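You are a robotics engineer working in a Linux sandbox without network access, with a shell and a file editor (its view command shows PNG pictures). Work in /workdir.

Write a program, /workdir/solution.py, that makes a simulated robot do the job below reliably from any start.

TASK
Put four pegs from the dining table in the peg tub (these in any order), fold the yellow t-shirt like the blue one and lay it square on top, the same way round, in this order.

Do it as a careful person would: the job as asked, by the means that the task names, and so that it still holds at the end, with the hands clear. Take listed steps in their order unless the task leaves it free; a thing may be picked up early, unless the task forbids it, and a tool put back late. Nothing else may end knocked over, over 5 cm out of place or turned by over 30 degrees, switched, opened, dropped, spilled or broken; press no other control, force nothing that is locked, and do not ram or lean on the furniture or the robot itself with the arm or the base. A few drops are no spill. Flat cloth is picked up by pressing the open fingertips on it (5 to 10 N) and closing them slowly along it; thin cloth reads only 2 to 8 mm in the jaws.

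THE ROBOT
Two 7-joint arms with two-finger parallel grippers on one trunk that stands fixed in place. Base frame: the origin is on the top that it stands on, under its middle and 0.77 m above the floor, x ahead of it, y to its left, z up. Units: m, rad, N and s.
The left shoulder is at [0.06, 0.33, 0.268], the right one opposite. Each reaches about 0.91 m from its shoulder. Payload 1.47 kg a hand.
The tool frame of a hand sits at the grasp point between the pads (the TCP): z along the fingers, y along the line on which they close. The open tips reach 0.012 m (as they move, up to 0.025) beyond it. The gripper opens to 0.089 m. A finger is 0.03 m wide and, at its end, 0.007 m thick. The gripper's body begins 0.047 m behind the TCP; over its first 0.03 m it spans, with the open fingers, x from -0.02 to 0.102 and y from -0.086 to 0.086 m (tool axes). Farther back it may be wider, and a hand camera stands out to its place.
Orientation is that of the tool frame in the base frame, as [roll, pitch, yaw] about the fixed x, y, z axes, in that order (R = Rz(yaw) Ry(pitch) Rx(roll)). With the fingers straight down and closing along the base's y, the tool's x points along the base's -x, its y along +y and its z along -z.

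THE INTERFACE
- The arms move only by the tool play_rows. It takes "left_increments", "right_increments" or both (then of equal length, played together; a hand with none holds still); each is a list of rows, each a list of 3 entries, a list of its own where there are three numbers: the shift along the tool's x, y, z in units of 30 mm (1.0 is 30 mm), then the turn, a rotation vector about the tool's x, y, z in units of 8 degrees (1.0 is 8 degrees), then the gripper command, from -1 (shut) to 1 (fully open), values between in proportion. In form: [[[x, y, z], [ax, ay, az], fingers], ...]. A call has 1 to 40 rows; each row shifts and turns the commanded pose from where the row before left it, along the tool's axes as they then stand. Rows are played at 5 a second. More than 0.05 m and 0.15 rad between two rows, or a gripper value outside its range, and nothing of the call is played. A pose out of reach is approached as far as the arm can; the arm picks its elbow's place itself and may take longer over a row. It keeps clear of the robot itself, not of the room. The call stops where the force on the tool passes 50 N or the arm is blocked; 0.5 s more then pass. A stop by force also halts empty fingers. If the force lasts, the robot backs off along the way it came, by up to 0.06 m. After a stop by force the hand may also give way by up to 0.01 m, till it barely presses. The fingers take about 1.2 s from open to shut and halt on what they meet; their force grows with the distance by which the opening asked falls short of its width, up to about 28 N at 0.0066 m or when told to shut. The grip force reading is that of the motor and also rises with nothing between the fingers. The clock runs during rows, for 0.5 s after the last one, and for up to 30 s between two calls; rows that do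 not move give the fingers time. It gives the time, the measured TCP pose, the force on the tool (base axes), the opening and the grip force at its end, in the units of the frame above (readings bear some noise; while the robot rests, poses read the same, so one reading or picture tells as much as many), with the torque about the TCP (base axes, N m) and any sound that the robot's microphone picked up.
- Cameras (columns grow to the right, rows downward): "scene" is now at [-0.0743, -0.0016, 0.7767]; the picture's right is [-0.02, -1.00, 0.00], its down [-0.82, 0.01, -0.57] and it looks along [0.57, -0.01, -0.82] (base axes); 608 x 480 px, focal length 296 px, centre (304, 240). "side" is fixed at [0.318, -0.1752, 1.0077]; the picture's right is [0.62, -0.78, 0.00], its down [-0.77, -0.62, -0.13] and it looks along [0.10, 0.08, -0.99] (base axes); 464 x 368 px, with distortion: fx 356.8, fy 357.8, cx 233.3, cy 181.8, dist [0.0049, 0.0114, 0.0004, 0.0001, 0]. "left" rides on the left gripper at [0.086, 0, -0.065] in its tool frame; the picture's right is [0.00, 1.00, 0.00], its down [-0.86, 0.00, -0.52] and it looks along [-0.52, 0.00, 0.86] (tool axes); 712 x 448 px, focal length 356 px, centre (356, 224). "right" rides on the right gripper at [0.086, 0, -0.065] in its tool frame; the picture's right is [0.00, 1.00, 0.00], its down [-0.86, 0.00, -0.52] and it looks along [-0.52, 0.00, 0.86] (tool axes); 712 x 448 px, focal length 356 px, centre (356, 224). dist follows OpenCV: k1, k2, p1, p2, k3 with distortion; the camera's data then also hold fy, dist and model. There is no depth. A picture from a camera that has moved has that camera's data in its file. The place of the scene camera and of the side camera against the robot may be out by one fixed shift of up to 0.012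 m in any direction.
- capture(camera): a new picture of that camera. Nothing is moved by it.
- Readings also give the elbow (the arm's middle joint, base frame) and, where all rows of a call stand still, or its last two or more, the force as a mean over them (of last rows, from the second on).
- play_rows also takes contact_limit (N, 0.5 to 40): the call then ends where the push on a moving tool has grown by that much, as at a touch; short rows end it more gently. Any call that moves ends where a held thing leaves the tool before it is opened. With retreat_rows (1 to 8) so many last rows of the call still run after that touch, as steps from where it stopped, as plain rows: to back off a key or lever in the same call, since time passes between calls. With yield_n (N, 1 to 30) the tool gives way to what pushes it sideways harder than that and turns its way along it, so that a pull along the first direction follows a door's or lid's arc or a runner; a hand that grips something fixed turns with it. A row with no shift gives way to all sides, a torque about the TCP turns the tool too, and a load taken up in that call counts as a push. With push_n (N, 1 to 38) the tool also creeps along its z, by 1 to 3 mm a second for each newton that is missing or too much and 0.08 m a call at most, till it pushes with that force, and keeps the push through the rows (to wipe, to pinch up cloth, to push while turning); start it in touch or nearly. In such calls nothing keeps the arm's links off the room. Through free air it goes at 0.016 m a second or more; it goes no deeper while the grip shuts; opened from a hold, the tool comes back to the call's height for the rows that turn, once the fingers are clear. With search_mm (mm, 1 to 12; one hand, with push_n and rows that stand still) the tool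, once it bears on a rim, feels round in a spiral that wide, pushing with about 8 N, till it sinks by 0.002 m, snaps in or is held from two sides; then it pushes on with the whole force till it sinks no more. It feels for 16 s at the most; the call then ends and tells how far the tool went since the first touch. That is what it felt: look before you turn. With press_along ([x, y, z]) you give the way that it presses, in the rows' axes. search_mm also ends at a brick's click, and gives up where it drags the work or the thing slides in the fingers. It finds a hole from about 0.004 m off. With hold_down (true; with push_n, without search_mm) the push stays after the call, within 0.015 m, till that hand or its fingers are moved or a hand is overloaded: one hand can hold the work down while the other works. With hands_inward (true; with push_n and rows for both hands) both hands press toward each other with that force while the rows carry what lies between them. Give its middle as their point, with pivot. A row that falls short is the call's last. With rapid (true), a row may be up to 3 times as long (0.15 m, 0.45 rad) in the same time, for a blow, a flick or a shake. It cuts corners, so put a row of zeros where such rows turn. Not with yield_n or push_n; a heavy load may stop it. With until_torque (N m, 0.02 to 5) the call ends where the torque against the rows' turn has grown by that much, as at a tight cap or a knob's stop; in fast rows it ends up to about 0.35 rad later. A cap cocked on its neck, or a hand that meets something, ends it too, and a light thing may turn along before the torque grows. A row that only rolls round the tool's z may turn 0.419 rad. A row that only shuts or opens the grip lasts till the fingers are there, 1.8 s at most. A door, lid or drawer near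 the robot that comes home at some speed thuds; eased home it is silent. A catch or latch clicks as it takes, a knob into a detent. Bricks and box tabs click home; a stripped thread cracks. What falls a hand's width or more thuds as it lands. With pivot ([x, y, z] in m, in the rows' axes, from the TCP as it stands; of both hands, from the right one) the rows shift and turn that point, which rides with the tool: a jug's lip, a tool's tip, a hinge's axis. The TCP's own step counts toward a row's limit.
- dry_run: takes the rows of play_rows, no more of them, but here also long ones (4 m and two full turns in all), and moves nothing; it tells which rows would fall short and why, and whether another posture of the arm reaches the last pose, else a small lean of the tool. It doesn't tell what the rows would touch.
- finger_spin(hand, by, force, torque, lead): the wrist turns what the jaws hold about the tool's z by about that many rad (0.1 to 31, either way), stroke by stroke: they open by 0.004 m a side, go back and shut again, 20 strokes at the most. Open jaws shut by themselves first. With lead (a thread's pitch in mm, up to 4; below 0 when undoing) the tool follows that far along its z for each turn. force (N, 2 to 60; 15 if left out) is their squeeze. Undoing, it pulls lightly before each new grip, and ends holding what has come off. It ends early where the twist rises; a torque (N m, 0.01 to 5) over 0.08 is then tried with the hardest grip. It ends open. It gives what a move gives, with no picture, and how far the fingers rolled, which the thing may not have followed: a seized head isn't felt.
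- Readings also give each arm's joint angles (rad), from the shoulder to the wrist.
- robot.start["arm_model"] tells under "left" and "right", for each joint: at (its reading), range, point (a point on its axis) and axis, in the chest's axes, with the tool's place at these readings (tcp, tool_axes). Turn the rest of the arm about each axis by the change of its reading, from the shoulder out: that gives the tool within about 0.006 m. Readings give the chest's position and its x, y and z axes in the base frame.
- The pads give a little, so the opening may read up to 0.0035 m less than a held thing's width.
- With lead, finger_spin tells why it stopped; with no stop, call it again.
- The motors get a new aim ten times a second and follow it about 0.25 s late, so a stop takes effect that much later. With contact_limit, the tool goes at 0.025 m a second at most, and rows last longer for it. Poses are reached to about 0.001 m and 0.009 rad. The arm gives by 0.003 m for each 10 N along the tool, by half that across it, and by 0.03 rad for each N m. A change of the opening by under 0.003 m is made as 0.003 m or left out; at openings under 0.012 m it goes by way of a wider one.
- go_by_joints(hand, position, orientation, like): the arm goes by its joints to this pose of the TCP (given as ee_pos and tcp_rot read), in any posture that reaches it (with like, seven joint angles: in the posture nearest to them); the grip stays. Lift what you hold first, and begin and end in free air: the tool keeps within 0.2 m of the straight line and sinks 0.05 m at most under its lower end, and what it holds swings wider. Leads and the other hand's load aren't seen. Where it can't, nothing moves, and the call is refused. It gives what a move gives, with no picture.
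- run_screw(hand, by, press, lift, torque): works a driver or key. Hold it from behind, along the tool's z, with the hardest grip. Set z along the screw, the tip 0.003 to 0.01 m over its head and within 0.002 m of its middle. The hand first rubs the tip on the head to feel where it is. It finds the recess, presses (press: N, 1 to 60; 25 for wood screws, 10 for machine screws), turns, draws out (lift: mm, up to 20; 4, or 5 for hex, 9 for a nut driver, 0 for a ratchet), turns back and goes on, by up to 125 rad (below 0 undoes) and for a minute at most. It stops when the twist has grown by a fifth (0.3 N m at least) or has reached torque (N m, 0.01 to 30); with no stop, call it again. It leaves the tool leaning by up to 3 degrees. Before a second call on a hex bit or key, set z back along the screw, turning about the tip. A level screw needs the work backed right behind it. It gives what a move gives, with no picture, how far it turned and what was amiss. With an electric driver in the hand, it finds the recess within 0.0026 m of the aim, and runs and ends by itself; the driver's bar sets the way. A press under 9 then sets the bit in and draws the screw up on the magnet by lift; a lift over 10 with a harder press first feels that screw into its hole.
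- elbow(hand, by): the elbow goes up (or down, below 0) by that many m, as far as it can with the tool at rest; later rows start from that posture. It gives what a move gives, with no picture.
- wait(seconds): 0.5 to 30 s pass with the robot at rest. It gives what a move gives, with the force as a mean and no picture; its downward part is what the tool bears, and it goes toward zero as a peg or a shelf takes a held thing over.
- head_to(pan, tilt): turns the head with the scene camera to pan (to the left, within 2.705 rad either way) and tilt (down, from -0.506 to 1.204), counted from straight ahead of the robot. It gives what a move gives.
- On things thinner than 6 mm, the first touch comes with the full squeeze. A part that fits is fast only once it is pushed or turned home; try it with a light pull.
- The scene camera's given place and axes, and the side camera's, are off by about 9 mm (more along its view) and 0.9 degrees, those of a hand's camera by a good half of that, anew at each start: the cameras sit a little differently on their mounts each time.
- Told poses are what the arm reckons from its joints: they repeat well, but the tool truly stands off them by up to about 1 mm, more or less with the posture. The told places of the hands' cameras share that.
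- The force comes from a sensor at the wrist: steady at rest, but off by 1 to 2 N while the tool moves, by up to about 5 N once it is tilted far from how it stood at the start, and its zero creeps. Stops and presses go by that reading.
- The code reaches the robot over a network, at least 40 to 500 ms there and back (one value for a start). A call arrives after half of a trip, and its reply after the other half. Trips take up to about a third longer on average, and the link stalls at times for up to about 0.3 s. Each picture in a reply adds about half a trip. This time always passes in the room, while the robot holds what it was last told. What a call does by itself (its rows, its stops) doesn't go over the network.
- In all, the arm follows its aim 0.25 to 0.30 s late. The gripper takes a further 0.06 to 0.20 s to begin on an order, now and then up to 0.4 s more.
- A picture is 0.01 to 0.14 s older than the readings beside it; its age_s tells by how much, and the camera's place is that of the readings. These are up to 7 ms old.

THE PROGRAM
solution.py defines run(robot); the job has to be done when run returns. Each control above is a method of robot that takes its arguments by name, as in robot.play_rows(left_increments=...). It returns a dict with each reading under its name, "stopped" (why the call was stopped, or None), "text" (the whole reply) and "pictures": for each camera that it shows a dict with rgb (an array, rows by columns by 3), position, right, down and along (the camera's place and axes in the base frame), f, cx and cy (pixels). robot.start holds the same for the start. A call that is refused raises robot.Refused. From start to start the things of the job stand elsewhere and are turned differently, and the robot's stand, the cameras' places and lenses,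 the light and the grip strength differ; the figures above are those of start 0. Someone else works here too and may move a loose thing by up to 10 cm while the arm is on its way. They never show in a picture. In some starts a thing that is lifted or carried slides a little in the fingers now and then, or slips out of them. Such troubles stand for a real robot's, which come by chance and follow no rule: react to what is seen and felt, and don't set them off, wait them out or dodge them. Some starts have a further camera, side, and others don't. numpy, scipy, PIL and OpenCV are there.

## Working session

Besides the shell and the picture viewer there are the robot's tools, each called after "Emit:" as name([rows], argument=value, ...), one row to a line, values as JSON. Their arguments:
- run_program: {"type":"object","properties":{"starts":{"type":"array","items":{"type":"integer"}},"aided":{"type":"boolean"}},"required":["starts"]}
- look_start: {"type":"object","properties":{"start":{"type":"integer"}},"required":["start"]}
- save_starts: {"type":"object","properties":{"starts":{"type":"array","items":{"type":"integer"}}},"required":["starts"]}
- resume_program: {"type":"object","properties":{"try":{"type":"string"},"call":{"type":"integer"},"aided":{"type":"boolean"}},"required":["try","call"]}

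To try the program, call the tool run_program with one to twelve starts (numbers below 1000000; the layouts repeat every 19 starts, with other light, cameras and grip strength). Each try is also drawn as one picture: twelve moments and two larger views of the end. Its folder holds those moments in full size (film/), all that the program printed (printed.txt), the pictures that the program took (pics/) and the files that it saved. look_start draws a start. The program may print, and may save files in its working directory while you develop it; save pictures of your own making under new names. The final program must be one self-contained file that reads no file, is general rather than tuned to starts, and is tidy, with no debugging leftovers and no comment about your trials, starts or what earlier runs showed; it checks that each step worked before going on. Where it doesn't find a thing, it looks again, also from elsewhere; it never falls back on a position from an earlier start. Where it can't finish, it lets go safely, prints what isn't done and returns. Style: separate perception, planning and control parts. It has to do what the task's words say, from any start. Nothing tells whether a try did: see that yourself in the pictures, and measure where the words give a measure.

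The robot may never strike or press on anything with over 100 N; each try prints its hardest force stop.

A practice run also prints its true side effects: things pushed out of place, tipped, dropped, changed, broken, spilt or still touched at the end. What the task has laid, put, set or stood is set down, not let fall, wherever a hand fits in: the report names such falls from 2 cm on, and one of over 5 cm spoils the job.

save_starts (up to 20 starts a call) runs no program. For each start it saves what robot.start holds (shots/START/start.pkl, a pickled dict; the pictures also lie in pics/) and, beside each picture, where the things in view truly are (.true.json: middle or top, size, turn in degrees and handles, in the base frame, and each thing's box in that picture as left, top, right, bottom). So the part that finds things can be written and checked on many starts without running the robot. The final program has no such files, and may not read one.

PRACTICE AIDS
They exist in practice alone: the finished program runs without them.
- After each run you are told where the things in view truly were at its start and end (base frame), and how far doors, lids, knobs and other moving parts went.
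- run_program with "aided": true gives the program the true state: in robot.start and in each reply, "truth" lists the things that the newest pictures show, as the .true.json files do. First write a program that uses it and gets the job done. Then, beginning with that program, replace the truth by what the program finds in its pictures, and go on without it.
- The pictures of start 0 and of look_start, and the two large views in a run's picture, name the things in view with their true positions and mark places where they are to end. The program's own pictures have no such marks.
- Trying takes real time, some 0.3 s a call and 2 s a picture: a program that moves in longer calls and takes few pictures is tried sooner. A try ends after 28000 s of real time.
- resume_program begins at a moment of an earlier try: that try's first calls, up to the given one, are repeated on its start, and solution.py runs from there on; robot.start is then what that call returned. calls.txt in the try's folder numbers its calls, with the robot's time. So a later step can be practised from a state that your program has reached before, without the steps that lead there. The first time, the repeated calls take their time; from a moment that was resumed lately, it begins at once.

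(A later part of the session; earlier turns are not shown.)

```bash
cd /workdir && cat src/b_see.py src/c_see.py; cat work/z_dev.py; cat work/sum.sh; cat work/tops.py
```

```text
# ---------------------------------------------------------------- perception

COLOURS = {  # middle hue and tolerance in degrees, least saturation
    "yellow": (44, 14, 0.48),
    "red": (2, 14, 0.50),
    "teal": (172, 30, 0.20),
    "blue": (218, 17, 0.30),
}
BLUR_PIXELS = 1.5


class View:
    """A picture with its camera; `mount` corrects the camera's told place (shift, turn)."""

    def __init__(self, name, picture, mount=None):
        self.name = name
        self.told_position = np.array(picture["position"], float)
        self.told_axes = np.array([picture["right"], picture["down"], picture["along"]], float).T
        self.focal = picture["f"]
        self.middle = np.array([picture["cx"], picture["cy"]]) - 0.5
        smooth = cv2.GaussianBlur(picture["rgb"].astype(np.float32) / 255, (0, 0), 0.7)
        self.hue, self.saturation, self.value = cv2.split(cv2.cvtColor(smooth, cv2.COLOR_RGB2HSV))
        self.set_mount(np.zeros(6) if mount is None else mount)

    def set_mount(self, mount):
        self.position = self.told_position + self.told_axes @ mount[:3]
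        self.axes = self.told_axes @ Rotation.from_rotvec(mount[3:]).as_matrix()

    def pixels(self, points):
        seen = (np.asarray(points) - self.position) @ self.axes
        return self.middle + self.focal * seen[..., :2] / np.maximum(seen[..., 2:], 1e-3)

    def on_plane(self, pixels, z):
        pixels = np.asarray(pixels, float)
        rays = np.c_[(pixels - self.middle) / self.focal, np.ones(len(pixels))] @ self.axes.T
        return self.position + rays * ((z - self.position[2]) / np.minimum(rays[:, 2], -1e-3))[:, None]

    def mask(self, colour):
        hue, tolerance, saturation = COLOURS[colour]
        return ((np.abs(wrap(self.hue - hue, 360)) < tolerance) & (self.saturation > saturation)
                & (self.value > 0.07)).astype(np.uint8)

    def blocked(self):
        """Pixels at which an outline may be cut short: the picture's border and the black fingers."""
        dark = ((self.value < 0.26) & (self.saturation < 0.36)).astype(np.uint8)
        dark = cv2.morphologyEx(dark, cv2.MORPH_OPEN, np.ones((9, 9), np.uint8))
        dark[[0, -1], :] = dark[:, [0, -1]] = 1
        return cv2.dilate(dark, np.ones((11, 11), np.uint8)) > 0

    def from_above(self, image, grid):
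        where = self.pixels(grid).astype(np.float32)
        return cv2.remap(image.astype(np.float32), where[..., 0], where[..., 1], cv2.INTER_LINEAR)


def over_table(points):
    """Whether points lie in the arms' working area."""
    return (points[..., 0] > 0.02) & (points[..., 0] < 0.82) & (np.abs(points[..., 1]) < 0.56)


def largest_patch(view, colour, z, least_area):
    """The pixel contour of the largest patch of a colour in the working area, or None."""
    mask = cv2.morphologyEx(view.mask(colour), cv2.MORPH_CLOSE, np.ones((3, 3), np.uint8))
    best, best_area = None, least_area
    for contour in cv2.findContours(mask, cv2.RETR_EXTERNAL, cv2.CHAIN_APPROX_NONE)[0]:
        if len(contour) < 20:
            continue
        points = view.on_plane(contour[:, 0], z)
        area = cv2.contourArea(points[:, :2].astype(np.float32))
        if area > best_area and over_table(points).mean() > 0.8:
            best, best_area = contour[:, 0], area
    return best


class Outline:
    """The smoothed edge of a coloured patch; `free` marks where it is the thing's own edge."""

    def __init__(self, view, contour):
        self.view = view
        self.free = ~view.blocked()[contour[:, 1], contour[:, 0]]
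        edge = gaussian_filter1d(contour.astype(float), 1.5, axis=0, mode="wrap")
        self.edge = edge + 0.5 * self.outward(edge)

    @staticmethod
    def outward(loop):
        tangent = np.roll(loop, -3, 0) - np.roll(loop, 3, 0)
        normal = np.c_[tangent[:, 1], -tangent[:, 0]]
        normal /= np.maximum(np.linalg.norm(normal, axis=1, keepdims=True), 1e-9)
        return normal * np.sign(np.sum(normal * (loop - loop.mean(0))))

    def points(self, z):
        return self.view.on_plane(self.edge, z)[:, :2]

    def free_edge(self, z):
        """Points of the thing's own edge on the plane z, with their outward normals."""
        points = self.points(z)
        return points[self.free], self.outward(points)[self.free]

    def area(self, z):
        return cv2.contourArea(self.points(z).astype(np.float32))


def find_outline(view, colour, z, least_area=0.004):
    contour = largest_patch(view, colour, z, least_area)
    return None if contour is None else Outline(view, contour)


def match_edges(points, normals, others, other_normals, reach):
    """Index pairs of near points of two edges that face the same way."""
    weight = reach
    gap, nearest = cKDTree(np.c_[others, weight * other_normals]).query(np.c_[points, weight * normals])
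    return np.flatnonzero(gap < reach), nearest[gap < reach]


def calibrate(outlines):
    """Each camera's mount correction that makes all views of the flat shirt agree; and the misfit."""
    names = sorted({outline.view.name for outline in outlines})
    spread = np.tile([0.004] * 3 + [0.008] * 3, len(names))

    def edges(guess):
        for outline in outlines:
            outline.view.set_mount(guess.reshape(-1, 6)[names.index(outline.view.name)])
        return [outline.free_edge(FLAT_EDGE_Z) for outline in outlines]

    def misfits(guess, pairs):
        seen = edges(guess)
        return np.concatenate([np.sum((seen[i][0][a] - seen[j][0][b]) * seen[j][1][b], 1)
                               for i, j, a, b in pairs])

    guess = np.zeros(len(spread))
    for reach in (0.035, 0.02, 0.01, 0.006):
        seen, pairs = edges(guess), []
        for i in range(len(seen)):
            for j in range(i):
                a, b = match_edges(*seen[i], *seen[j], reach)
                pairs.append((i, j, a[::6], b[::6]))
        guess = least_squares(lambda g: np.r_[misfits(g, pairs) / 0.001, g / spread], guess,
                              loss="soft_l1", x_scale=spread, max_nfev=8).x
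    misfit = float(np.median(np.abs(misfits(guess, pairs))))
    return dict(zip(names, guess.reshape(-1, 6))), misfit



def find_tub(view):
    """The tub, placed so that its silhouette matches the teal patch; None if it does not."""
    outline = find_outline(view, "teal", TUB_SIZE[2] / 2)
    if outline is None:
        return None
    turns = np.arange(32) * np.pi / 16
    ways = np.array([np.cos(turns), np.sin(turns)])
    ways = ways[:, outline.free[(outline.edge @ ways).argmax(0)]]
    if ways.shape[1] < 12:
        return None
    seen = (outline.edge @ ways).max(0)
    middle = outline.points(TUB_SIZE[2] / 2).mean(0)
    per_pixel = np.linalg.norm(view.position - at_height(middle, 0)) / view.focal

    def misfits(guess):
        tub = Box(guess[:2], guess[2], *TUB_SIZE)
        corners = view.pixels(np.r_[tub.rim(0, TUB_CORNER), tub.rim(tub.height, TUB_CORNER)])
        return ((corners @ ways).max(0) - seen - BLUR_PIXELS) * per_pixel

    best = min((least_squares(misfits, [*middle, angle], loss="soft_l1", f_scale=0.003,
                              x_scale=[0.001, 0.001, 0.02], max_nfev=20)
                for angle in np.arange(4) * np.pi / 4), key=lambda fit: fit.cost)
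    if np.median(np.abs(best.fun)) > 0.005:
        return None
    return Box(best.x[:2], wrap(best.x[2], np.pi), *TUB_SIZE)


def densest_peg(points):
    """Which of the points lie in the peg-sized rectangle that holds most of them."""
    def densest(values, span):
        ordered = np.sort(values)
        first = ordered[np.argmax(np.searchsorted(ordered, ordered + span) - np.arange(len(ordered)))]
        return (values >= first) & (values <= first + span)

    best = np.zeros(len(points), bool)
    for angle in np.arange(0, np.pi, 5 * DEG):
        along, across = Box(points[0], angle).local(points).T
        inside = densest(across, PEG_SIZE[1] + 0.008)
        inside[inside] = densest(along[inside], PEG_SIZE[0] + 0.012)
        if inside.sum() > best.sum():
            best = inside
    return best


def find_pegs(view, containers):
    """The pegs on the table, with their seen lengths; red in or on the containers is left out."""
    cell, z = 0.001, PEG_SIZE[2] / 2
    grid = np.stack(np.broadcast_arrays(*np.ogrid[0.02:0.82:cell, -0.56:0.56:cell], z), -1)
    red = (view.from_above(view.mask("red"), grid) > 0.5).astype(np.uint8)
    count, labels = cv2.connectedComponents(cv2.morphologyEx(red, cv2.MORPH_CLOSE, np.ones((7, 7), np.uint8)))
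    least = 0.25 * PEG_SIZE[0] * PEG_SIZE[1] / cell ** 2
    pegs = []
    for label in np.flatnonzero(np.bincount(labels.ravel(), minlength=count) > least)[1:]:
        points = grid[labels == label][:, :2]
        if len(points) > 20 * least:
            continue
        while len(points) > least:
            inside = densest_peg(points)
            middle = points[inside].mean(0)
            peg = Box(middle, bearing(np.linalg.eigh(np.cov(points[inside].T))[1][:, 1]))
            near = np.all(np.abs(peg.local(points)) < [PEG_SIZE[0] / 2 + 0.014, PEG_SIZE[1] / 2 + 0.008], 1)
            low, high = np.percentile(peg.local(points[near]), [1, 99], axis=0)
            peg = Box(peg.point(*(low + high) / 2, z), peg.angle, high[0] - low[0], *PEG_SIZE[1:])
            pixel = view.pixels([peg.centre])
            if inside.sum() > least and all(box.clearance(view.on_plane(pixel, box.height))[0] > 0
                                            for box in containers):
                pegs.append(peg)
            points = points[~(inside | near)]
    return pegs


def joined_edges(outlines, z):
    points, normals = zip(*(outline.free_edge(z) for outline in outlines))
    return np.concatenate(points), np.concatenate(normals)


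def square_up(points, normals, angle):
    """The box round a garment's edge, turned from about `angle` so that it follows both sides."""
    for _ in range(3):
        box = Box(points.mean(0), angle)
        local, facing = box.local(points), normals @ box.across[:2]
        sides = [local[side * facing > 0.95] for side in (1, -1)]
        if min(map(len, sides)) < 20:
            raise Trouble("the sides of a garment are not in view")
        sides = [edge[np.abs(edge[:, 1] - np.median(edge[:, 1])) < 0.02] for edge in sides]
        centred = np.concatenate([edge - edge.mean(0) for edge in sides])
        angle += np.arctan(centred[:, 0] @ centred[:, 1] / (centred[:, 0] @ centred[:, 0]))
    left, right = (np.median(edge[:, 1]) for edge in sides)
    foot, head = np.percentile(local[:, 0], [1.5, 99.5])
    return Box(box.point((foot + head) / 2, (left + right) / 2), box.angle, head - foot, left - right)


def collar_notch(box, points):
    """How much deeper the middle of the box's front end is cut in than that of its back end."""
    along, across = box.local(points).T
    depth = []
    for end in (1, -1):
        middle = (end * along > 0) & (np.abs(across) < 0.012)
        beside = (end * along > 0) & (np.abs(across) < 0.42 * box.width)
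        depth.append((end * along[beside]).max() - np.median(end * along[middle]) if middle.any() else 0.0)
    return depth[0] - depth[1]


def pile_height(outlines):
    """The height at which the edge of the top garment agrees best between views."""
    def disagreement(z):
        edges = [outline.free_edge(z) for outline in outlines]
        gaps = [cKDTree(edges[0][0]).query(points[::3])[0] for points, _ in edges[1:]]
        return np.minimum(np.concatenate(gaps), 0.015).mean()

    return min(np.arange(0.01, 0.12, 0.002), key=disagreement) + FOLDED_THICKNESS / 2


def find_pile(outline, height):
    """The top garment of the pile, its length pointing to the collar."""
    points, normals = outline.free_edge(height - FOLDED_THICKNESS / 2)
    _, (first, second), turn = cv2.minAreaRect(points.astype(np.float32))
    pile = square_up(points, normals, turn * DEG + (first < second) * np.pi / 2)
    return replace(pile, angle=wrap(pile.angle + (collar_notch(pile, points) < 0) * np.pi), height=height)


@dataclass
class Shirt:
    """The box of the shirt's body, and the edge of the spread shirt in that box's axes."""
    body: Box
    edge: np.ndarray
    normals: np.ndarray

    def sleeve_tip(self, side):
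        reach = side * self.edge[:, 1]
        return np.median(self.edge[reach > np.percentile(reach, 99.7)], axis=0)


def find_shirt(outlines):
    """The spread shirt: its mirror axis, with the sleeves toward the collar end."""
    points, normals = joined_edges(outlines, FLAT_EDGE_Z)
    whole = max(outlines, key=lambda outline: outline.area(FLAT_EDGE_Z)).points(FLAT_EDGE_Z)
    moments = cv2.moments(whole.astype(np.float32))
    middle = np.array([moments["m10"], moments["m01"]]) / moments["m00"]

    def asymmetry(angle):
        local = Box(middle, angle).local(whole[::4])
        return cKDTree(local).query(local * [1, -1])[0].mean()

    angle = min(np.arange(0, np.pi, 2 * DEG), key=asymmetry)
    along, across = Box(middle, angle).local(points).T
    body = square_up(points, normals, wrap(angle + (along[np.abs(across).argmax()] < 0) * np.pi))
    return Shirt(body, body.local(points), Box(np.zeros(2), body.angle).local(normals))


def track_shirt(shirt, outline, sides):
    """The shirt where it lies now, found by those of its sides that are spread; and the share of them seen."""
    points, normals = outline.free_edge(FLAT_EDGE_Z)
    spread = np.any([side * shirt.edge[:, 1] > -0.02 for side in sides], axis=0)
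    edge, edge_normals = shirt.edge[spread][::4], shirt.normals[spread][::4]

    def placed(guess):
        axes = np.array([heading(guess[2])[:2], heading(guess[2] + np.pi / 2)[:2]])
        return guess[:2] + edge @ axes, edge_normals @ axes

    guess = np.r_[shirt.body.centre[:2], shirt.body.angle]
    for reach in (0.12, 0.08, 0.05, 0.03, 0.02, 0.012, 0.008):
        a, b = match_edges(*placed(guess), points, normals, reach)
        if len(a) > 10:
            guess = least_squares(lambda g: np.sum((placed(g)[0][a] - points[b]) * normals[b], 1), guess,
                                  loss="soft_l1", f_scale=0.002, max_nfev=6).x
    return replace(shirt, body=replace(shirt.body, centre=guess[:2], angle=guess[2])), len(a) / len(edge)


def side_profile(box, points, side, count=8):
    """How far out to one side the points reach, in equal stretches of the box's length."""
    along, across = box.local(points).T
    stretch = np.floor((along / box.length + 0.5) * count).clip(0, count - 1)
    return np.array([(side * across[stretch == i]).max(initial=-box.width / 2) for i in range(count)])


# ================= development hooks (not part of the final file)
import time as _time, pickle as _pickle, base64 as _b64, traceback as _tb, sys as _sys
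np.set_printoptions(precision=4, suppress=True, linewidth=200)
_T0 = _time.time(); _N = [0]; _JOB = [None]
def log(*a):
    with open('log.txt', 'a') as f: f.write(' '.join(map(str, a)).replace('np.float64','').replace('array','') + '\n')
def _fmt(x):
    if isinstance(x, Box): return f"Box({x.centre[0]:.4f},{x.centre[1]:.4f} a{np.degrees(x.angle):.1f} L{x.length:.4f} W{x.width:.4f} H{x.height:.3f})"
    if isinstance(x, Shirt): return 'Shirt'+_fmt(x.body)
    if isinstance(x, (list, tuple)): return '['+', '.join(map(_fmt, x))+']'
    if isinstance(x, (Pose, View, Outline, Fold, Job, Arms, dict)): return type(x).__name__
    if isinstance(x, float): return f'{x:.4f}'
    return str(x)[:120]
class _Spy:
    def __init__(s, robot): s._r = robot; s.start = robot.start; s.Refused = robot.Refused; s.truth = robot.start.get('truth')
    def __getattr__(s, name):
        fn = getattr(s._r, name)
        def call(**kw):
            _N[0] += 1
            who = []
            f = _sys._getframe(1)
            while f and len(who) < 3:
                if f.f_code.co_name not in ('wrapped', 'play', 'follow', 'move', '<genexpr>', '<listcomp>'): who.append(f.f_code.co_name)
                f = f.f_back
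            try: st = fn(**kw)
            except Exception as e:
                log(f'#{_N[0]} {name} REFUSED', e); raise
            if name == 'capture':
                s.truth = st.get('truth') or s.truth
                log(f'#{_N[0]} capture {kw["camera"]}', '<'.join(who))
                for t in st.get('truth') or []:
                    if 'yellow' in t['name'] and 'picture' in who and 'pegs' not in ' '.join(who) and 'peg' not in ' '.join(who):
                        s.yellow = t
            elif name != 'dry_run':
                hs = [h for h in HANDS if h + '_increments' in kw or kw.get('hand') == h]
                log(f"#{_N[0]} {'<'.join(who)} t={st['clock']:.0f} w={_time.time()-_T0:.0f}", *[f"{h[0]}{np.round(st[h+'_ee_pos'],3)} F{np.round(st[h+'_wrist_force'],0)} g{st[h+'_finger_gap']}/{st[h+'_grip_force']} J3,7={st[h+'_joint angles'][2]:.1f},{st[h+'_joint angles'][6]:.1f}" for h in hs])
                for l in st['text'].split('\n'):
                    if l.strip() and not l.startswith(('clock', 'left_', 'right_', 'chest', 'head pan', 'left joints', 'right joints')): log('   !!', l[:250])
            return st
        return call
def _trace(fn, name):
    def wrapped(*a, **k):
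        try: r = fn(*a, **k)
        except Trouble as e:
            log('  TROUBLE in', name, e); raise
        if name in ('measure', 'track_shirt', 'find_tub', 'find_pile', 'find_shirt', 'find_pegs', 'loose_pegs') or (r is not None and name in _MORE): log('  =', name, _fmt(r))
        if name in ('measure', 'track_shirt'):
            t = getattr(_JOB[0].robot, 'yellow', None)
            if name == 'measure': log('    profile', *_PROFILE)
            if t: log('    truth', {k: v for k, v in t.items() if k not in ('name', 'box', 'corners')})
        return r
    return wrapped
_MORE = ('faults','fold_room')
_sq = square_up
def square_up(points, normals, angle):
    b = _sq(points, normals, angle)
    if _sys._getframe(1).f_code.co_name == 'measure': _PROFILE[:] = [np.round(1000*side_profile(b, points, s)).astype(int) for s in (1, -1)]
    return b
_PROFILE = []
for _n in ('track_shirt', 'find_tub', 'find_pile', 'find_shirt', 'find_pegs', 'fold_room'): globals()[_n] = _trace(globals()[_n], _n)
for _n, _f in list(vars(Job).items()):
    if callable(_f) and not _n.startswith('_') and _n not in ('sweep',): setattr(Job, _n, _trace(_f, _n))
def _dump(job, name):
    def plain(x):
        if isinstance(x, (Box, Shirt)): return ('@' + type(x).__name__, {k: plain(v) for k, v in vars(x).items()})
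        return x
    _pickle.dump({k: plain(v) for k, v in vars(job).items() if k not in ('robot', 'arms')}, open(f'state_{name}.pkl', 'wb'))
def _load(job, text):
    def rich(x):
        if isinstance(x, tuple) and x and isinstance(x[0], str) and x[0].startswith('@'): return globals()[x[0][1:]](**{k: rich(v) for k, v in x[1].items()})
        return x
    for k, v in _pickle.loads(_b64.b64decode(text)).items(): setattr(job, k, rich(v))
_init = Job.__init__
def _job_init(self, robot):
    _init(self, robot); _JOB[0] = self
    if _STATE: _load(self, _STATE)
Job.__init__ = _job_init
def _staged(step):
    def wrapped(job):
        log(f'=== STAGE {step.__name__} after call {_N[0]}'); _dump(job, step.__name__)
        try: return step(job)
        except Trouble as e: log('FAILED', e); raise
        except Exception: log(_tb.format_exc()); raise
    return wrapped
_run = run
def run(robot):
    key = np.r_[robot.start['left_ee_pos'], robot.start['right_ee_pos']]
    if _VARIANTS:
        s = min(_KEYS, key=lambda k: np.linalg.norm(np.array(_KEYS[k]) - key))
        log('start', s, 'variant', _VARIANTS.get(s)); exec(_VARIANTS.get(s, ''), globals())
    names = [s[0].__name__ for s in STEPS]
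    STEPS[:] = [(_staged(s[0]), s[1]) for s in STEPS[names.index(_FROM or names[0]):names.index(_TO or names[-1]) + 1] if s[0].__name__ not in _SKIP]
    _run(_Spy(robot))
    _dump(_JOB[0], 'end'); log('END', _N[0])
for d in $(ls -d /workdir/runs/$1* | sort -V); do echo "## $d"; grep -E "${2:-TROUBLE|FAILED|REFUSED|Error|= measure|profile|fold_room|out of reach|left the tool|faults|variant}" $d/log.txt | cut -c1-${3:-170} | uniq; done
"""tops.py run [which captures python slice] [x0 x1 y0 y1]: top-down crops of every shirt look"""
import sys,glob,re,pickle,os; sys.path.insert(0,'/workdir/work')
import numpy as np, cv2
from geo import *; from mont import mont
from scipy.spatial.transform import Rotation as Rot
ims=[];labs=[];cols=0
sel=sys.argv[2] if len(sys.argv)>2 else ':'
res=float(os.environ.get('RES',0.0012)); H=float(os.environ.get('H',0.25)); W=float(os.environ.get('W',0.16))
for d in sorted(sum([glob.glob(f'/workdir/runs/{r}*') for r in sys.argv[1].split(',')],[]),key=lambda d:(d.split('/')[-1][:3],int(d.split('start')[-1]))):
    L=open(d+'/log.txt').read().split('\n'); caps=[]
    for i,l in enumerate(L):
        m=re.match(r'#(\d+) capture (left|right)',l)
        if m and any(k in ' '.join(L[i+1:i+2]) for k in ('= measure','= track','= faults')): caps.append((int(m[1]),m[2]))
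    files=sorted(f for f in glob.glob(d+'/pics/*.png') if not os.path.basename(f).startswith('000'))
    allcaps=[int(m[1]) for l in L for m in [re.match(r'#(\d+) capture',l)] if m]
    files=files[-len(allcaps):]
    mounts=pickle.load(open(sorted(glob.glob(d+'/state_*.pkl'),key=os.path.getsize)[-1],'rb'))['mounts']
    caps=eval(f'caps[{sel}]') if ':' in sel else [caps[int(k)] for k in sel.split(',') if -len(caps)<=int(k)<len(caps)]
    cols=max(cols,len(caps))
    for n,cam in caps:
        c=loadpic(files[allcaps.index(n)]); A=np.array([c['right'],c['down'],c['along']]).T; mt=mounts[cam]
        c['position']=c['position']+A@mt[:3]; A=A@Rot.from_rotvec(mt[3:]).as_matrix(); c['right'],c['down'],c['along']=A.T
        hsv=cv2.cvtColor(c['rgb'].astype(np.float32)/255,cv2.COLOR_RGB2HSV); m=(abs(hsv[...,0]-44)<12)&(hsv[...,1]>0.55)
        v,u=np.nonzero(m); r=np.c_[(u-c['cx'])/c['f'],(v-c['cy'])/c['f'],np.ones(len(u))]@A.T
        P=c['position']+r*((0.01-c['position'][2])/r[:,2])[:,None]; mid=(np.percentile(P,1,0)+np.percentile(P,99,0))/2
        z=0.05 if mid[1]>0.2 else 0.008
        if z>0.01: mid=c['position']+(mid-c['position'])*(c['position'][2]-z)/(c['position'][2]-0.01)
        ims.append(rect(c,z,(mid[0]-H,mid[0]+H),(mid[1]-W,mid[1]+W),res)); labs.append('    '+d.split('/')[-1].replace('start','s')+f' #{n}')
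        labs[-1]=''; cv2.putText(ims[-1],d.split('/')[-1].replace('start','s')+f' #{n}',(40,ims[-1].shape[0]-6),0,0.5,(0,255,255),1)
mont(ims,int(os.environ.get('COLS',cols)),'/workdir/work/m1.png')
```

Emit:
run_program(starts=[0,2,3,6,7,9,10,11,12,13,16,17], aided=true)

```text
start 0: the program ran to its end; ended at 244 s after 129 calls; force stops 1, the hardest at 50 N; side effects: none; picture: runs/015_start0/film.png
truly, at the start (base frame, m): peg middle [0.68, -0.358, 0.008], turned 27.0 degrees; line tub top [0.329, -0.211, 0.004], turned 96.0 degrees; peg middle [0.564, -0.305, 0.008], turned -77.0 degrees; peg middle [0.684, -0.21, 0.008], turned -173.0 degrees; peg middle [0.371, -0.33, 0.008], turned 70.0 degrees; yellow t-shirt middle [0.507, 0.03, 0.002], its own corners (two of the hem, then the upper outer ends) [[0.276, -0.136, 0.002], [0.275, 0.197, 0.002], [0.622, 0.283, 0.003], [0.622, -0.222, 0.003]], the middle of its top edge [0.71, 0.03, 0.002], 100% lying open; peg tub middle [0.329, -0.211, 0.028], turned 96.0 degrees; folded blue t-shirt middle [0.4, 0.335, 0.031], turned -89.0 degrees; folded green t-shirt middle [0.406, 0.341, 0.01], turned -92.0 degrees
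truly, at the end (base frame, m): peg middle [0.68, -0.358, 0.008], turned 27.0 degrees; line tub top [0.329, -0.211, 0.004], turned 96.0 degrees; peg middle [0.564, -0.305, 0.008], turned -77.0 degrees; peg middle [0.684, -0.21, 0.008], turned -173.0 degrees; peg middle [0.371, -0.33, 0.008], turned 70.0 degrees; yellow t-shirt middle [0.395, 0.338, 0.053], its own corners (two of the hem, then the upper outer ends) [[0.496, 0.389, 0.051], [0.499, 0.289, 0.051], [0.423, 0.38, 0.055], [0.419, 0.3, 0.051]], the middle of its top edge [0.496, 0.338, 0.05], 27% lying open; folded blue t-shirt middle [0.401, 0.335, 0.031], turned -89.0 degrees; folded green t-shirt middle [0.406, 0.341, 0.01], turned -92.0 degrees; peg tub middle [0.329, -0.211, 0.028], turned 96.0 degrees

start 2: the program ran to its end; ended at 220 s after 103 calls; force stops 0; side effects: none; picture: runs/015_start2/film.png
truly, at the start (base frame, m): peg middle [0.414, -0.317, 0.008], turned 94.0 degrees; line tub top [0.336, -0.207, 0.004], turned 91.0 degrees; peg middle [0.63, -0.247, 0.008], turned 48.0 degrees; peg middle [0.632, -0.332, 0.008], turned 89.0 degrees; peg middle [0.456, -0.287, 0.008], turned -97.0 degrees; yellow t-shirt middle [0.457, 0.03, 0.002], its own corners (two of the hem, then the upper outer ends) [[0.226, -0.136, 0.002], [0.225, 0.197, 0.002], [0.572, 0.283, 0.003], [0.572, -0.222, 0.003]], the middle of its top edge [0.66, 0.03, 0.002], 100% lying open; peg tub middle [0.336, -0.207, 0.028], turned 91.0 degrees; folded blue t-shirt middle [0.345, 0.319, 0.031], turned -89.0 degrees; folded green t-shirt middle [0.35, 0.325, 0.01], turned -91.0 degrees
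truly, at the end (base frame, m): peg middle [0.414, -0.317, 0.008], turned 94.0 degrees; line tub top [0.336, -0.207, 0.004], turned 91.0 degrees; peg middle [0.63, -0.247, 0.008], turned 48.0 degrees; peg middle [0.632, -0.332, 0.008], turned 89.0 degrees; peg middle [0.456, -0.287, 0.008], turned -97.0 degrees; yellow t-shirt middle [0.337, 0.311, 0.054], its own corners (two of the hem, then the upper outer ends) [[0.439, 0.36, 0.048], [0.435, 0.259, 0.051], [0.353, 0.364, 0.055], [0.363, 0.26, 0.052]], the middle of its top edge [0.439, 0.307, 0.048], 26% lying open; folded blue t-shirt middle [0.345, 0.319, 0.031], turned -89.0 degrees; folded green t-shirt middle [0.35, 0.325, 0.01], turned -91.0 degrees; peg tub middle [0.336, -0.207, 0.028], turned 91.0 degrees

start 3: the program ran to its end; ended at 196 s after 103 calls; force stops 0; side effects: none; picture: runs/015_start3/film.png
truly, at the start (base frame, m): peg middle [0.575, -0.259, 0.008], turned 178.0 degrees; line tub top [0.354, -0.204, 0.004], turned 97.0 degrees; peg middle [0.25, -0.251, 0.008], turned 80.0 degrees; peg middle [0.41, -0.323, 0.008], turned 108.0 degrees; peg middle [0.49, -0.317, 0.008], turned -12.0 degrees; yellow t-shirt middle [0.457, 0.03, 0.002], its own corners (two of the hem, then the upper outer ends) [[0.226, -0.136, 0.002], [0.225, 0.197, 0.002], [0.572, 0.283, 0.003], [0.572, -0.222, 0.003]], the middle of its top edge [0.66, 0.03, 0.002], 100% lying open; peg tub middle [0.354, -0.204, 0.028], turned 97.0 degrees; folded blue t-shirt middle [0.348, 0.345, 0.031], turned -87.0 degrees
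truly, at the end (base frame, m): peg middle [0.575, -0.259, 0.008], turned 178.0 degrees; line tub top [0.354, -0.204, 0.004], turned 97.0 degrees; peg middle [0.25, -0.251, 0.008], turned 80.0 degrees; peg middle [0.41, -0.323, 0.008], turned 108.0 degrees; peg middle [0.49, -0.317, 0.008], turned -12.0 degrees; yellow t-shirt middle [0.348, 0.287, 0.052], its own corners (two of the hem, then the upper outer ends) [[0.406, 0.186, 0.014], [0.429, 0.277, 0.043], [0.384, 0.291, 0.051], [0.404, 0.322, 0.043]], the middle of its top edge [0.44, 0.311, 0.043], 27% lying open; folded blue t-shirt middle [0.348, 0.344, 0.031], turned -87.0 degrees; folded green t-shirt middle [0.353, 0.351, 0.01], turned -90.0 degrees; peg tub middle [0.354, -0.204, 0.028], turned 97.0 degrees

start 6: the program ran to its end; ended at 216 s after 113 calls; force stops 0; side effects: none; picture: runs/015_start6/film.png
truly, at the start (base frame, m): peg middle [0.65, -0.295, 0.008], turned 179.0 degrees; line tub top [0.291, -0.211, 0.004], turned 103.0 degrees; peg middle [0.616, -0.349, 0.008], turned -171.0 degrees; peg middle [0.404, -0.235, 0.008], turned 92.0 degrees; peg middle [0.467, -0.303, 0.008], turned -71.0 degrees; yellow t-shirt middle [0.457, 0.03, 0.002], its own corners (two of the hem, then the upper outer ends) [[0.226, -0.136, 0.002], [0.225, 0.197, 0.002], [0.572, 0.283, 0.003], [0.572, -0.222, 0.003]], the middle of its top edge [0.66, 0.03, 0.002], 100% lying open; peg tub middle [0.291, -0.211, 0.028], turned 103.0 degrees
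truly, at the end (base frame, m): peg middle [0.65, -0.295, 0.008], turned 179.0 degrees; line tub top [0.291, -0.211, 0.004], turned 103.0 degrees; peg middle [0.616, -0.349, 0.008], turned -171.0 degrees; peg middle [0.404, -0.235, 0.008], turned 92.0 degrees; peg middle [0.467, -0.303, 0.008], turned -71.0 degrees; yellow t-shirt middle [0.353, 0.361, 0.053], its own corners (two of the hem, then the upper outer ends) [[0.457, 0.399, 0.052], [0.449, 0.33, 0.051], [0.373, 0.405, 0.054], [0.373, 0.349, 0.047]], the middle of its top edge [0.459, 0.365, 0.05], 27% lying open; folded blue t-shirt middle [0.364, 0.357, 0.031], turned -90.0 degrees; folded green t-shirt middle [0.37, 0.363, 0.01], turned -93.0 degrees; peg tub middle [0.291, -0.211, 0.028], turned 103.0 degrees

start 7: the program ran to its end; ended at 206 s after 103 calls; force stops 0; side effects: none; picture: runs/015_start7/film.png
truly, at the start (base frame, m): peg middle [0.663, -0.365, 0.008], turned -154.0 degrees; line tub top [0.419, -0.264, 0.004], turned 95.0 degrees; peg middle [0.462, -0.404, 0.008], turned 94.0 degrees; peg middle [0.577, -0.382, 0.008], turned -44.0 degrees; peg middle [0.224, -0.116, 0.008], turned -85.0 degrees; yellow t-shirt middle [0.507, -0.02, 0.002], its own corners (two of the hem, then the upper outer ends) [[0.276, -0.186, 0.002], [0.275, 0.147, 0.002], [0.622, 0.233, 0.003], [0.622, -0.272, 0.003]], the middle of its top edge [0.71, -0.02, 0.002], 100% lying open; peg tub middle [0.419, -0.264, 0.028], turned 95.0 degrees; folded blue t-shirt middle [0.41, 0.281, 0.031], turned -88.0 degrees; folded green t-shirt middle [0.416, 0.287, 0.01], turned -90.0 degrees
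truly, at the end (base frame, m): peg middle [0.663, -0.365, 0.008], turned -154.0 degrees; line tub top [0.419, -0.264, 0.004], turned 95.0 degrees; peg middle [0.462, -0.404, 0.008], turned 94.0 degrees; peg middle [0.577, -0.382, 0.008], turned -44.0 degrees; peg middle [0.224, -0.116, 0.008], turned -85.0 degrees; yellow t-shirt middle [0.402, 0.289, 0.054], its own corners (two of the hem, then the upper outer ends) [[0.514, 0.329, 0.06], [0.509, 0.251, 0.055], [0.418, 0.327, 0.059], [0.414, 0.306, 0.047]], the middle of its top edge [0.495, 0.31, 0.053], 26% lying open; folded blue t-shirt middle [0.41, 0.281, 0.031], turned -88.0 degrees; folded green t-shirt middle [0.416, 0.287, 0.01], turned -90.0 degrees; peg tub middle [0.419, -0.264, 0.028], turned 95.0 degrees

start 9: the program ran to its end; ended at 333 s after 158 calls; force stops 0; side effects: none; picture: runs/015_start9/film.png
truly, at the start (base frame, m): peg middle [0.337, -0.357, 0.008], turned 90.0 degrees; line tub top [0.305, -0.203, 0.004], turned 92.0 degrees; peg middle [0.431, -0.265, 0.008], turned 107.0 degrees; peg middle [0.159, -0.089, 0.008], turned 63.0 degrees; peg middle [0.626, -0.257, 0.008], turned -109.0 degrees; yellow t-shirt middle [0.457, 0.03, 0.002], its own corners (two of the hem, then the upper outer ends) [[0.226, -0.137, 0.002], [0.226, 0.196, 0.002], [0.572, 0.282, 0.003], [0.572, -0.222, 0.003]], the middle of its top edge [0.66, 0.03, 0.002], 100% lying open; peg tub middle [0.305, -0.203, 0.028], turned 92.0 degrees; folded blue t-shirt middle [0.357, 0.336, 0.031], turned -87.0 degrees; folded green t-shirt middle [0.362, 0.342, 0.01], turned -90.0 degrees
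truly, at the end (base frame, m): peg middle [0.337, -0.357, 0.008], turned 90.0 degrees; line tub top [0.307, -0.208, 0.004], turned 94.0 degrees; peg middle [0.431, -0.265, 0.008], turned 107.0 degrees; peg middle [0.159, -0.089, 0.008], turned 63.0 degrees; peg middle [0.626, -0.257, 0.008], turned -109.0 degrees; yellow t-shirt middle [0.348, 0.351, 0.053], its own corners (two of the hem, then the upper outer ends) [[0.449, 0.403, 0.052], [0.451, 0.305, 0.05], [0.362, 0.395, 0.063], [0.328, 0.397, 0.051]], the middle of its top edge [0.451, 0.382, 0.047], 28% lying open; folded blue t-shirt middle [0.357, 0.336, 0.031], turned -87.0 degrees; folded green t-shirt middle [0.362, 0.342, 0.01], turned -90.0 degrees; peg tub middle [0.307, -0.208, 0.028], turned 94.0 degrees

start 10: the program ran to its end; ended at 213 s after 103 calls; force stops 0; side effects: none; picture: runs/015_start10/film.png
truly, at the start (base frame, m): peg middle [0.471, -0.251, 0.008], turned -44.0 degrees; line tub top [0.339, -0.214, 0.004], turned 100.0 degrees; peg middle [0.43, -0.351, 0.008], turned 97.0 degrees; peg middle [0.51, -0.364, 0.008], turned -84.0 degrees; peg middle [0.361, -0.344, 0.008], turned 85.0 degrees; yellow t-shirt middle [0.457, 0.03, 0.002], its own corners (two of the hem, then the upper outer ends) [[0.226, -0.136, 0.002], [0.225, 0.197, 0.002], [0.572, 0.283, 0.003], [0.572, -0.222, 0.003]], the middle of its top edge [0.66, 0.03, 0.002], 100% lying open; peg tub middle [0.339, -0.214, 0.028], turned 100.0 degrees; folded blue t-shirt middle [0.368, 0.345, 0.031], turned -86.0 degrees
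truly, at the end (base frame, m): peg middle [0.471, -0.251, 0.008], turned -44.0 degrees; line tub top [0.339, -0.214, 0.004], turned 100.0 degrees; peg middle [0.43, -0.351, 0.008], turned 97.0 degrees; peg middle [0.51, -0.364, 0.008], turned -84.0 degrees; peg middle [0.361, -0.344, 0.008], turned 85.0 degrees; yellow t-shirt middle [0.359, 0.352, 0.053], its own corners (two of the hem, then the upper outer ends) [[0.458, 0.407, 0.052], [0.461, 0.313, 0.051], [0.371, 0.393, 0.054], [0.373, 0.341, 0.046]], the middle of its top edge [0.461, 0.373, 0.05], 28% lying open; folded blue t-shirt middle [0.368, 0.346, 0.031], turned -86.0 degrees; folded green t-shirt middle [0.373, 0.352, 0.01], turned -89.0 degrees; peg tub middle [0.339, -0.214, 0.028], turned 100.0 degrees

start 11: the program ran to its end; ended at 199 s after 103 calls; force stops 0; side effects: none; picture: runs/015_start11/film.png
truly, at the start (base frame, m): peg middle [0.339, -0.361, 0.008], turned 81.0 degrees; line tub top [0.369, -0.206, 0.004], turned 89.0 degrees; peg middle [0.616, -0.24, 0.008], turned -162.0 degrees; peg middle [0.386, -0.32, 0.008], turned 89.0 degrees; peg middle [0.509, -0.279, 0.008], turned -164.0 degrees; yellow t-shirt middle [0.457, 0.03, 0.002], its own corners (two of the hem, then the upper outer ends) [[0.226, -0.137, 0.002], [0.226, 0.196, 0.002], [0.572, 0.282, 0.003], [0.572, -0.222, 0.003]], the middle of its top edge [0.66, 0.03, 0.002], 100% lying open; peg tub middle [0.369, -0.206, 0.028], turned 89.0 degrees
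truly, at the end (base frame, m): peg middle [0.339, -0.361, 0.008], turned 81.0 degrees; line tub top [0.369, -0.206, 0.004], turned 89.0 degrees; peg middle [0.616, -0.24, 0.008], turned -162.0 degrees; peg middle [0.386, -0.32, 0.008], turned 89.0 degrees; peg middle [0.509, -0.279, 0.008], turned -164.0 degrees; yellow t-shirt middle [0.337, 0.356, 0.053], its own corners (two of the hem, then the upper outer ends) [[0.437, 0.395, 0.054], [0.434, 0.33, 0.052], [0.358, 0.401, 0.058], [0.325, 0.39, 0.053]], the middle of its top edge [0.444, 0.372, 0.051], 27% lying open; folded blue t-shirt middle [0.346, 0.346, 0.031], turned -88.0 degrees; folded green t-shirt middle [0.351, 0.352, 0.01], turned -90.0 degrees; peg tub middle [0.369, -0.206, 0.028], turned 89.0 degrees

start 12: the program ran to its end; ended at 250 s after 103 calls; force stops 0; side effects: none; picture: runs/015_start12/film.png
truly, at the start (base frame, m): peg middle [0.329, -0.363, 0.008], turned 82.0 degrees; line tub top [0.317, -0.219, 0.004], turned 95.0 degrees; peg middle [0.559, -0.317, 0.008], turned 135.0 degrees; peg middle [0.647, -0.243, 0.008], turned 178.0 degrees; peg middle [0.478, -0.266, 0.008], turned -65.0 degrees; yellow t-shirt middle [0.457, 0.03, 0.002], its own corners (two of the hem, then the upper outer ends) [[0.226, -0.137, 0.002], [0.226, 0.196, 0.002], [0.572, 0.282, 0.003], [0.572, -0.222, 0.003]], the middle of its top edge [0.66, 0.03, 0.002], 100% lying open; peg tub middle [0.317, -0.219, 0.028], turned 95.0 degrees
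truly, at the end (base frame, m): peg middle [0.329, -0.363, 0.008], turned 82.0 degrees; line tub top [0.317, -0.22, 0.004], turned 96.0 degrees; peg middle [0.559, -0.317, 0.008], turned 135.0 degrees; peg middle [0.647, -0.243, 0.008], turned 178.0 degrees; peg middle [0.478, -0.266, 0.008], turned -65.0 degrees; yellow t-shirt middle [0.335, 0.348, 0.054], its own corners (two of the hem, then the upper outer ends) [[0.438, 0.391, 0.052], [0.432, 0.303, 0.051], [0.354, 0.393, 0.056], [0.31, 0.379, 0.051]], the middle of its top edge [0.439, 0.369, 0.051], 27% lying open; folded blue t-shirt middle [0.345, 0.337, 0.031], turned -90.0 degrees; folded green t-shirt middle [0.351, 0.343, 0.01], turned -92.0 degrees; peg tub middle [0.317, -0.22, 0.028], turned 96.0 degrees

start 13: the program ran to its end; ended at 246 s after 132 calls; force stops 0; side effects: none; picture: runs/015_start13/film.png
truly, at the start (base frame, m): peg middle [0.564, -0.418, 0.008], turned 38.0 degrees; line tub top [0.259, -0.267, 0.004], turned 84.0 degrees; peg middle [0.431, -0.351, 0.008], turned 70.0 degrees; peg middle [0.373, -0.307, 0.008], turned 104.0 degrees; peg middle [0.558, -0.323, 0.008], turned 179.0 degrees; yellow t-shirt middle [0.407, -0.02, 0.002], its own corners (two of the hem, then the upper outer ends) [[0.176, -0.187, 0.002], [0.176, 0.146, 0.002], [0.522, 0.232, 0.003], [0.522, -0.272, 0.003]], the middle of its top edge [0.61, -0.02, 0.002], 100% lying open; peg tub middle [0.259, -0.267, 0.028], turned 84.0 degrees; folded blue t-shirt middle [0.293, 0.275, 0.031], turned -89.0 degrees; folded green t-shirt middle [0.298, 0.282, 0.01], turned -91.0 degrees
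truly, at the end (base frame, m): peg middle [0.564, -0.418, 0.008], turned 38.0 degrees; line tub top [0.259, -0.268, 0.004], turned 84.0 degrees; peg middle [0.431, -0.351, 0.008], turned 70.0 degrees; peg middle [0.373, -0.307, 0.008], turned 104.0 degrees; peg middle [0.558, -0.323, 0.008], turned 179.0 degrees; yellow t-shirt middle [0.29, 0.277, 0.052], its own corners (two of the hem, then the upper outer ends) [[0.394, 0.341, 0.053], [0.403, 0.266, 0.053], [0.335, 0.225, 0.051], [0.303, 0.309, 0.047]], the middle of its top edge [0.385, 0.27, 0.051], 28% lying open; folded blue t-shirt middle [0.293, 0.275, 0.031], turned -89.0 degrees; folded green t-shirt middle [0.298, 0.282, 0.01], turned -91.0 degrees; peg tub middle [0.259, -0.268, 0.028], turned 84.0 degrees

start 16: the program ran to its end; ended at 200 s after 103 calls; force stops 0; side effects: none; picture: runs/015_start16/film.png
truly, at the start (base frame, m): peg middle [0.387, -0.339, 0.008], turned 91.0 degrees; line tub top [0.58, -0.319, 0.004], turned -79.0 degrees; peg middle [0.312, -0.24, 0.008], turned 99.0 degrees; peg middle [0.431, -0.212, 0.008], turned 99.0 degrees; peg middle [0.442, -0.358, 0.008], turned 79.0 degrees; yellow t-shirt middle [0.457, 0.03, 0.002], its own corners (two of the hem, then the upper outer ends) [[0.226, -0.136, 0.002], [0.225, 0.197, 0.002], [0.572, 0.283, 0.003], [0.572, -0.222, 0.003]], the middle of its top edge [0.66, 0.03, 0.002], 100% lying open; peg tub middle [0.58, -0.319, 0.028], turned -79.0 degrees
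truly, at the end (base frame, m): peg middle [0.387, -0.339, 0.008], turned 91.0 degrees; line tub top [0.58, -0.319, 0.004], turned -79.0 degrees; peg middle [0.312, -0.24, 0.008], turned 99.0 degrees; peg middle [0.431, -0.212, 0.008], turned 99.0 degrees; peg middle [0.442, -0.358, 0.008], turned 79.0 degrees; yellow t-shirt middle [0.36, 0.339, 0.055], its own corners (two of the hem, then the upper outer ends) [[0.47, 0.381, 0.052], [0.471, 0.297, 0.057], [0.385, 0.38, 0.055], [0.345, 0.328, 0.046]], the middle of its top edge [0.455, 0.343, 0.047], 27% lying open; folded blue t-shirt middle [0.368, 0.354, 0.031], turned -90.0 degrees; folded green t-shirt middle [0.373, 0.36, 0.01], turned -92.0 degrees; peg tub middle [0.58, -0.319, 0.028], turned -79.0 degrees

start 17: the program ran to its end; ended at 225 s after 103 calls; force stops 0; side effects: none; picture: runs/015_start17/film.png
truly, at the start (base frame, m): peg middle [0.56, -0.365, 0.008], turned 172.0 degrees; line tub top [0.44, -0.253, 0.004], turned 96.0 degrees; peg middle [0.706, -0.301, 0.008], turned -42.0 degrees; peg middle [0.612, -0.304, 0.008], turned -14.0 degrees; peg middle [0.213, -0.086, 0.008], turned 73.0 degrees; yellow t-shirt middle [0.507, -0.02, 0.002], its own corners (two of the hem, then the upper outer ends) [[0.276, -0.187, 0.002], [0.276, 0.146, 0.002], [0.622, 0.232, 0.003], [0.622, -0.272, 0.003]], the middle of its top edge [0.71, -0.02, 0.002], 100% lying open; peg tub middle [0.44, -0.253, 0.028], turned 96.0 degrees; folded blue t-shirt middle [0.393, 0.275, 0.031], turned -89.0 degrees; folded green t-shirt middle [0.398, 0.282, 0.01], turned -91.0 degrees
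truly, at the end (base frame, m): peg middle [0.56, -0.365, 0.008], turned 172.0 degrees; line tub top [0.44, -0.253, 0.004], turned 96.0 degrees; peg middle [0.706, -0.301, 0.008], turned -42.0 degrees; peg middle [0.612, -0.305, 0.008], turned -14.0 degrees; peg middle [0.213, -0.086, 0.008], turned 73.0 degrees; yellow t-shirt middle [0.383, 0.281, 0.054], its own corners (two of the hem, then the upper outer ends) [[0.477, 0.323, 0.051], [0.477, 0.242, 0.051], [0.409, 0.329, 0.055], [0.413, 0.258, 0.046]], the middle of its top edge [0.49, 0.299, 0.047], 28% lying open; folded blue t-shirt middle [0.393, 0.276, 0.031], turned -89.0 degrees; folded green t-shirt middle [0.398, 0.282, 0.01], turned -91.0 degrees; peg tub middle [0.44, -0.253, 0.028], turned 96.0 degrees
```

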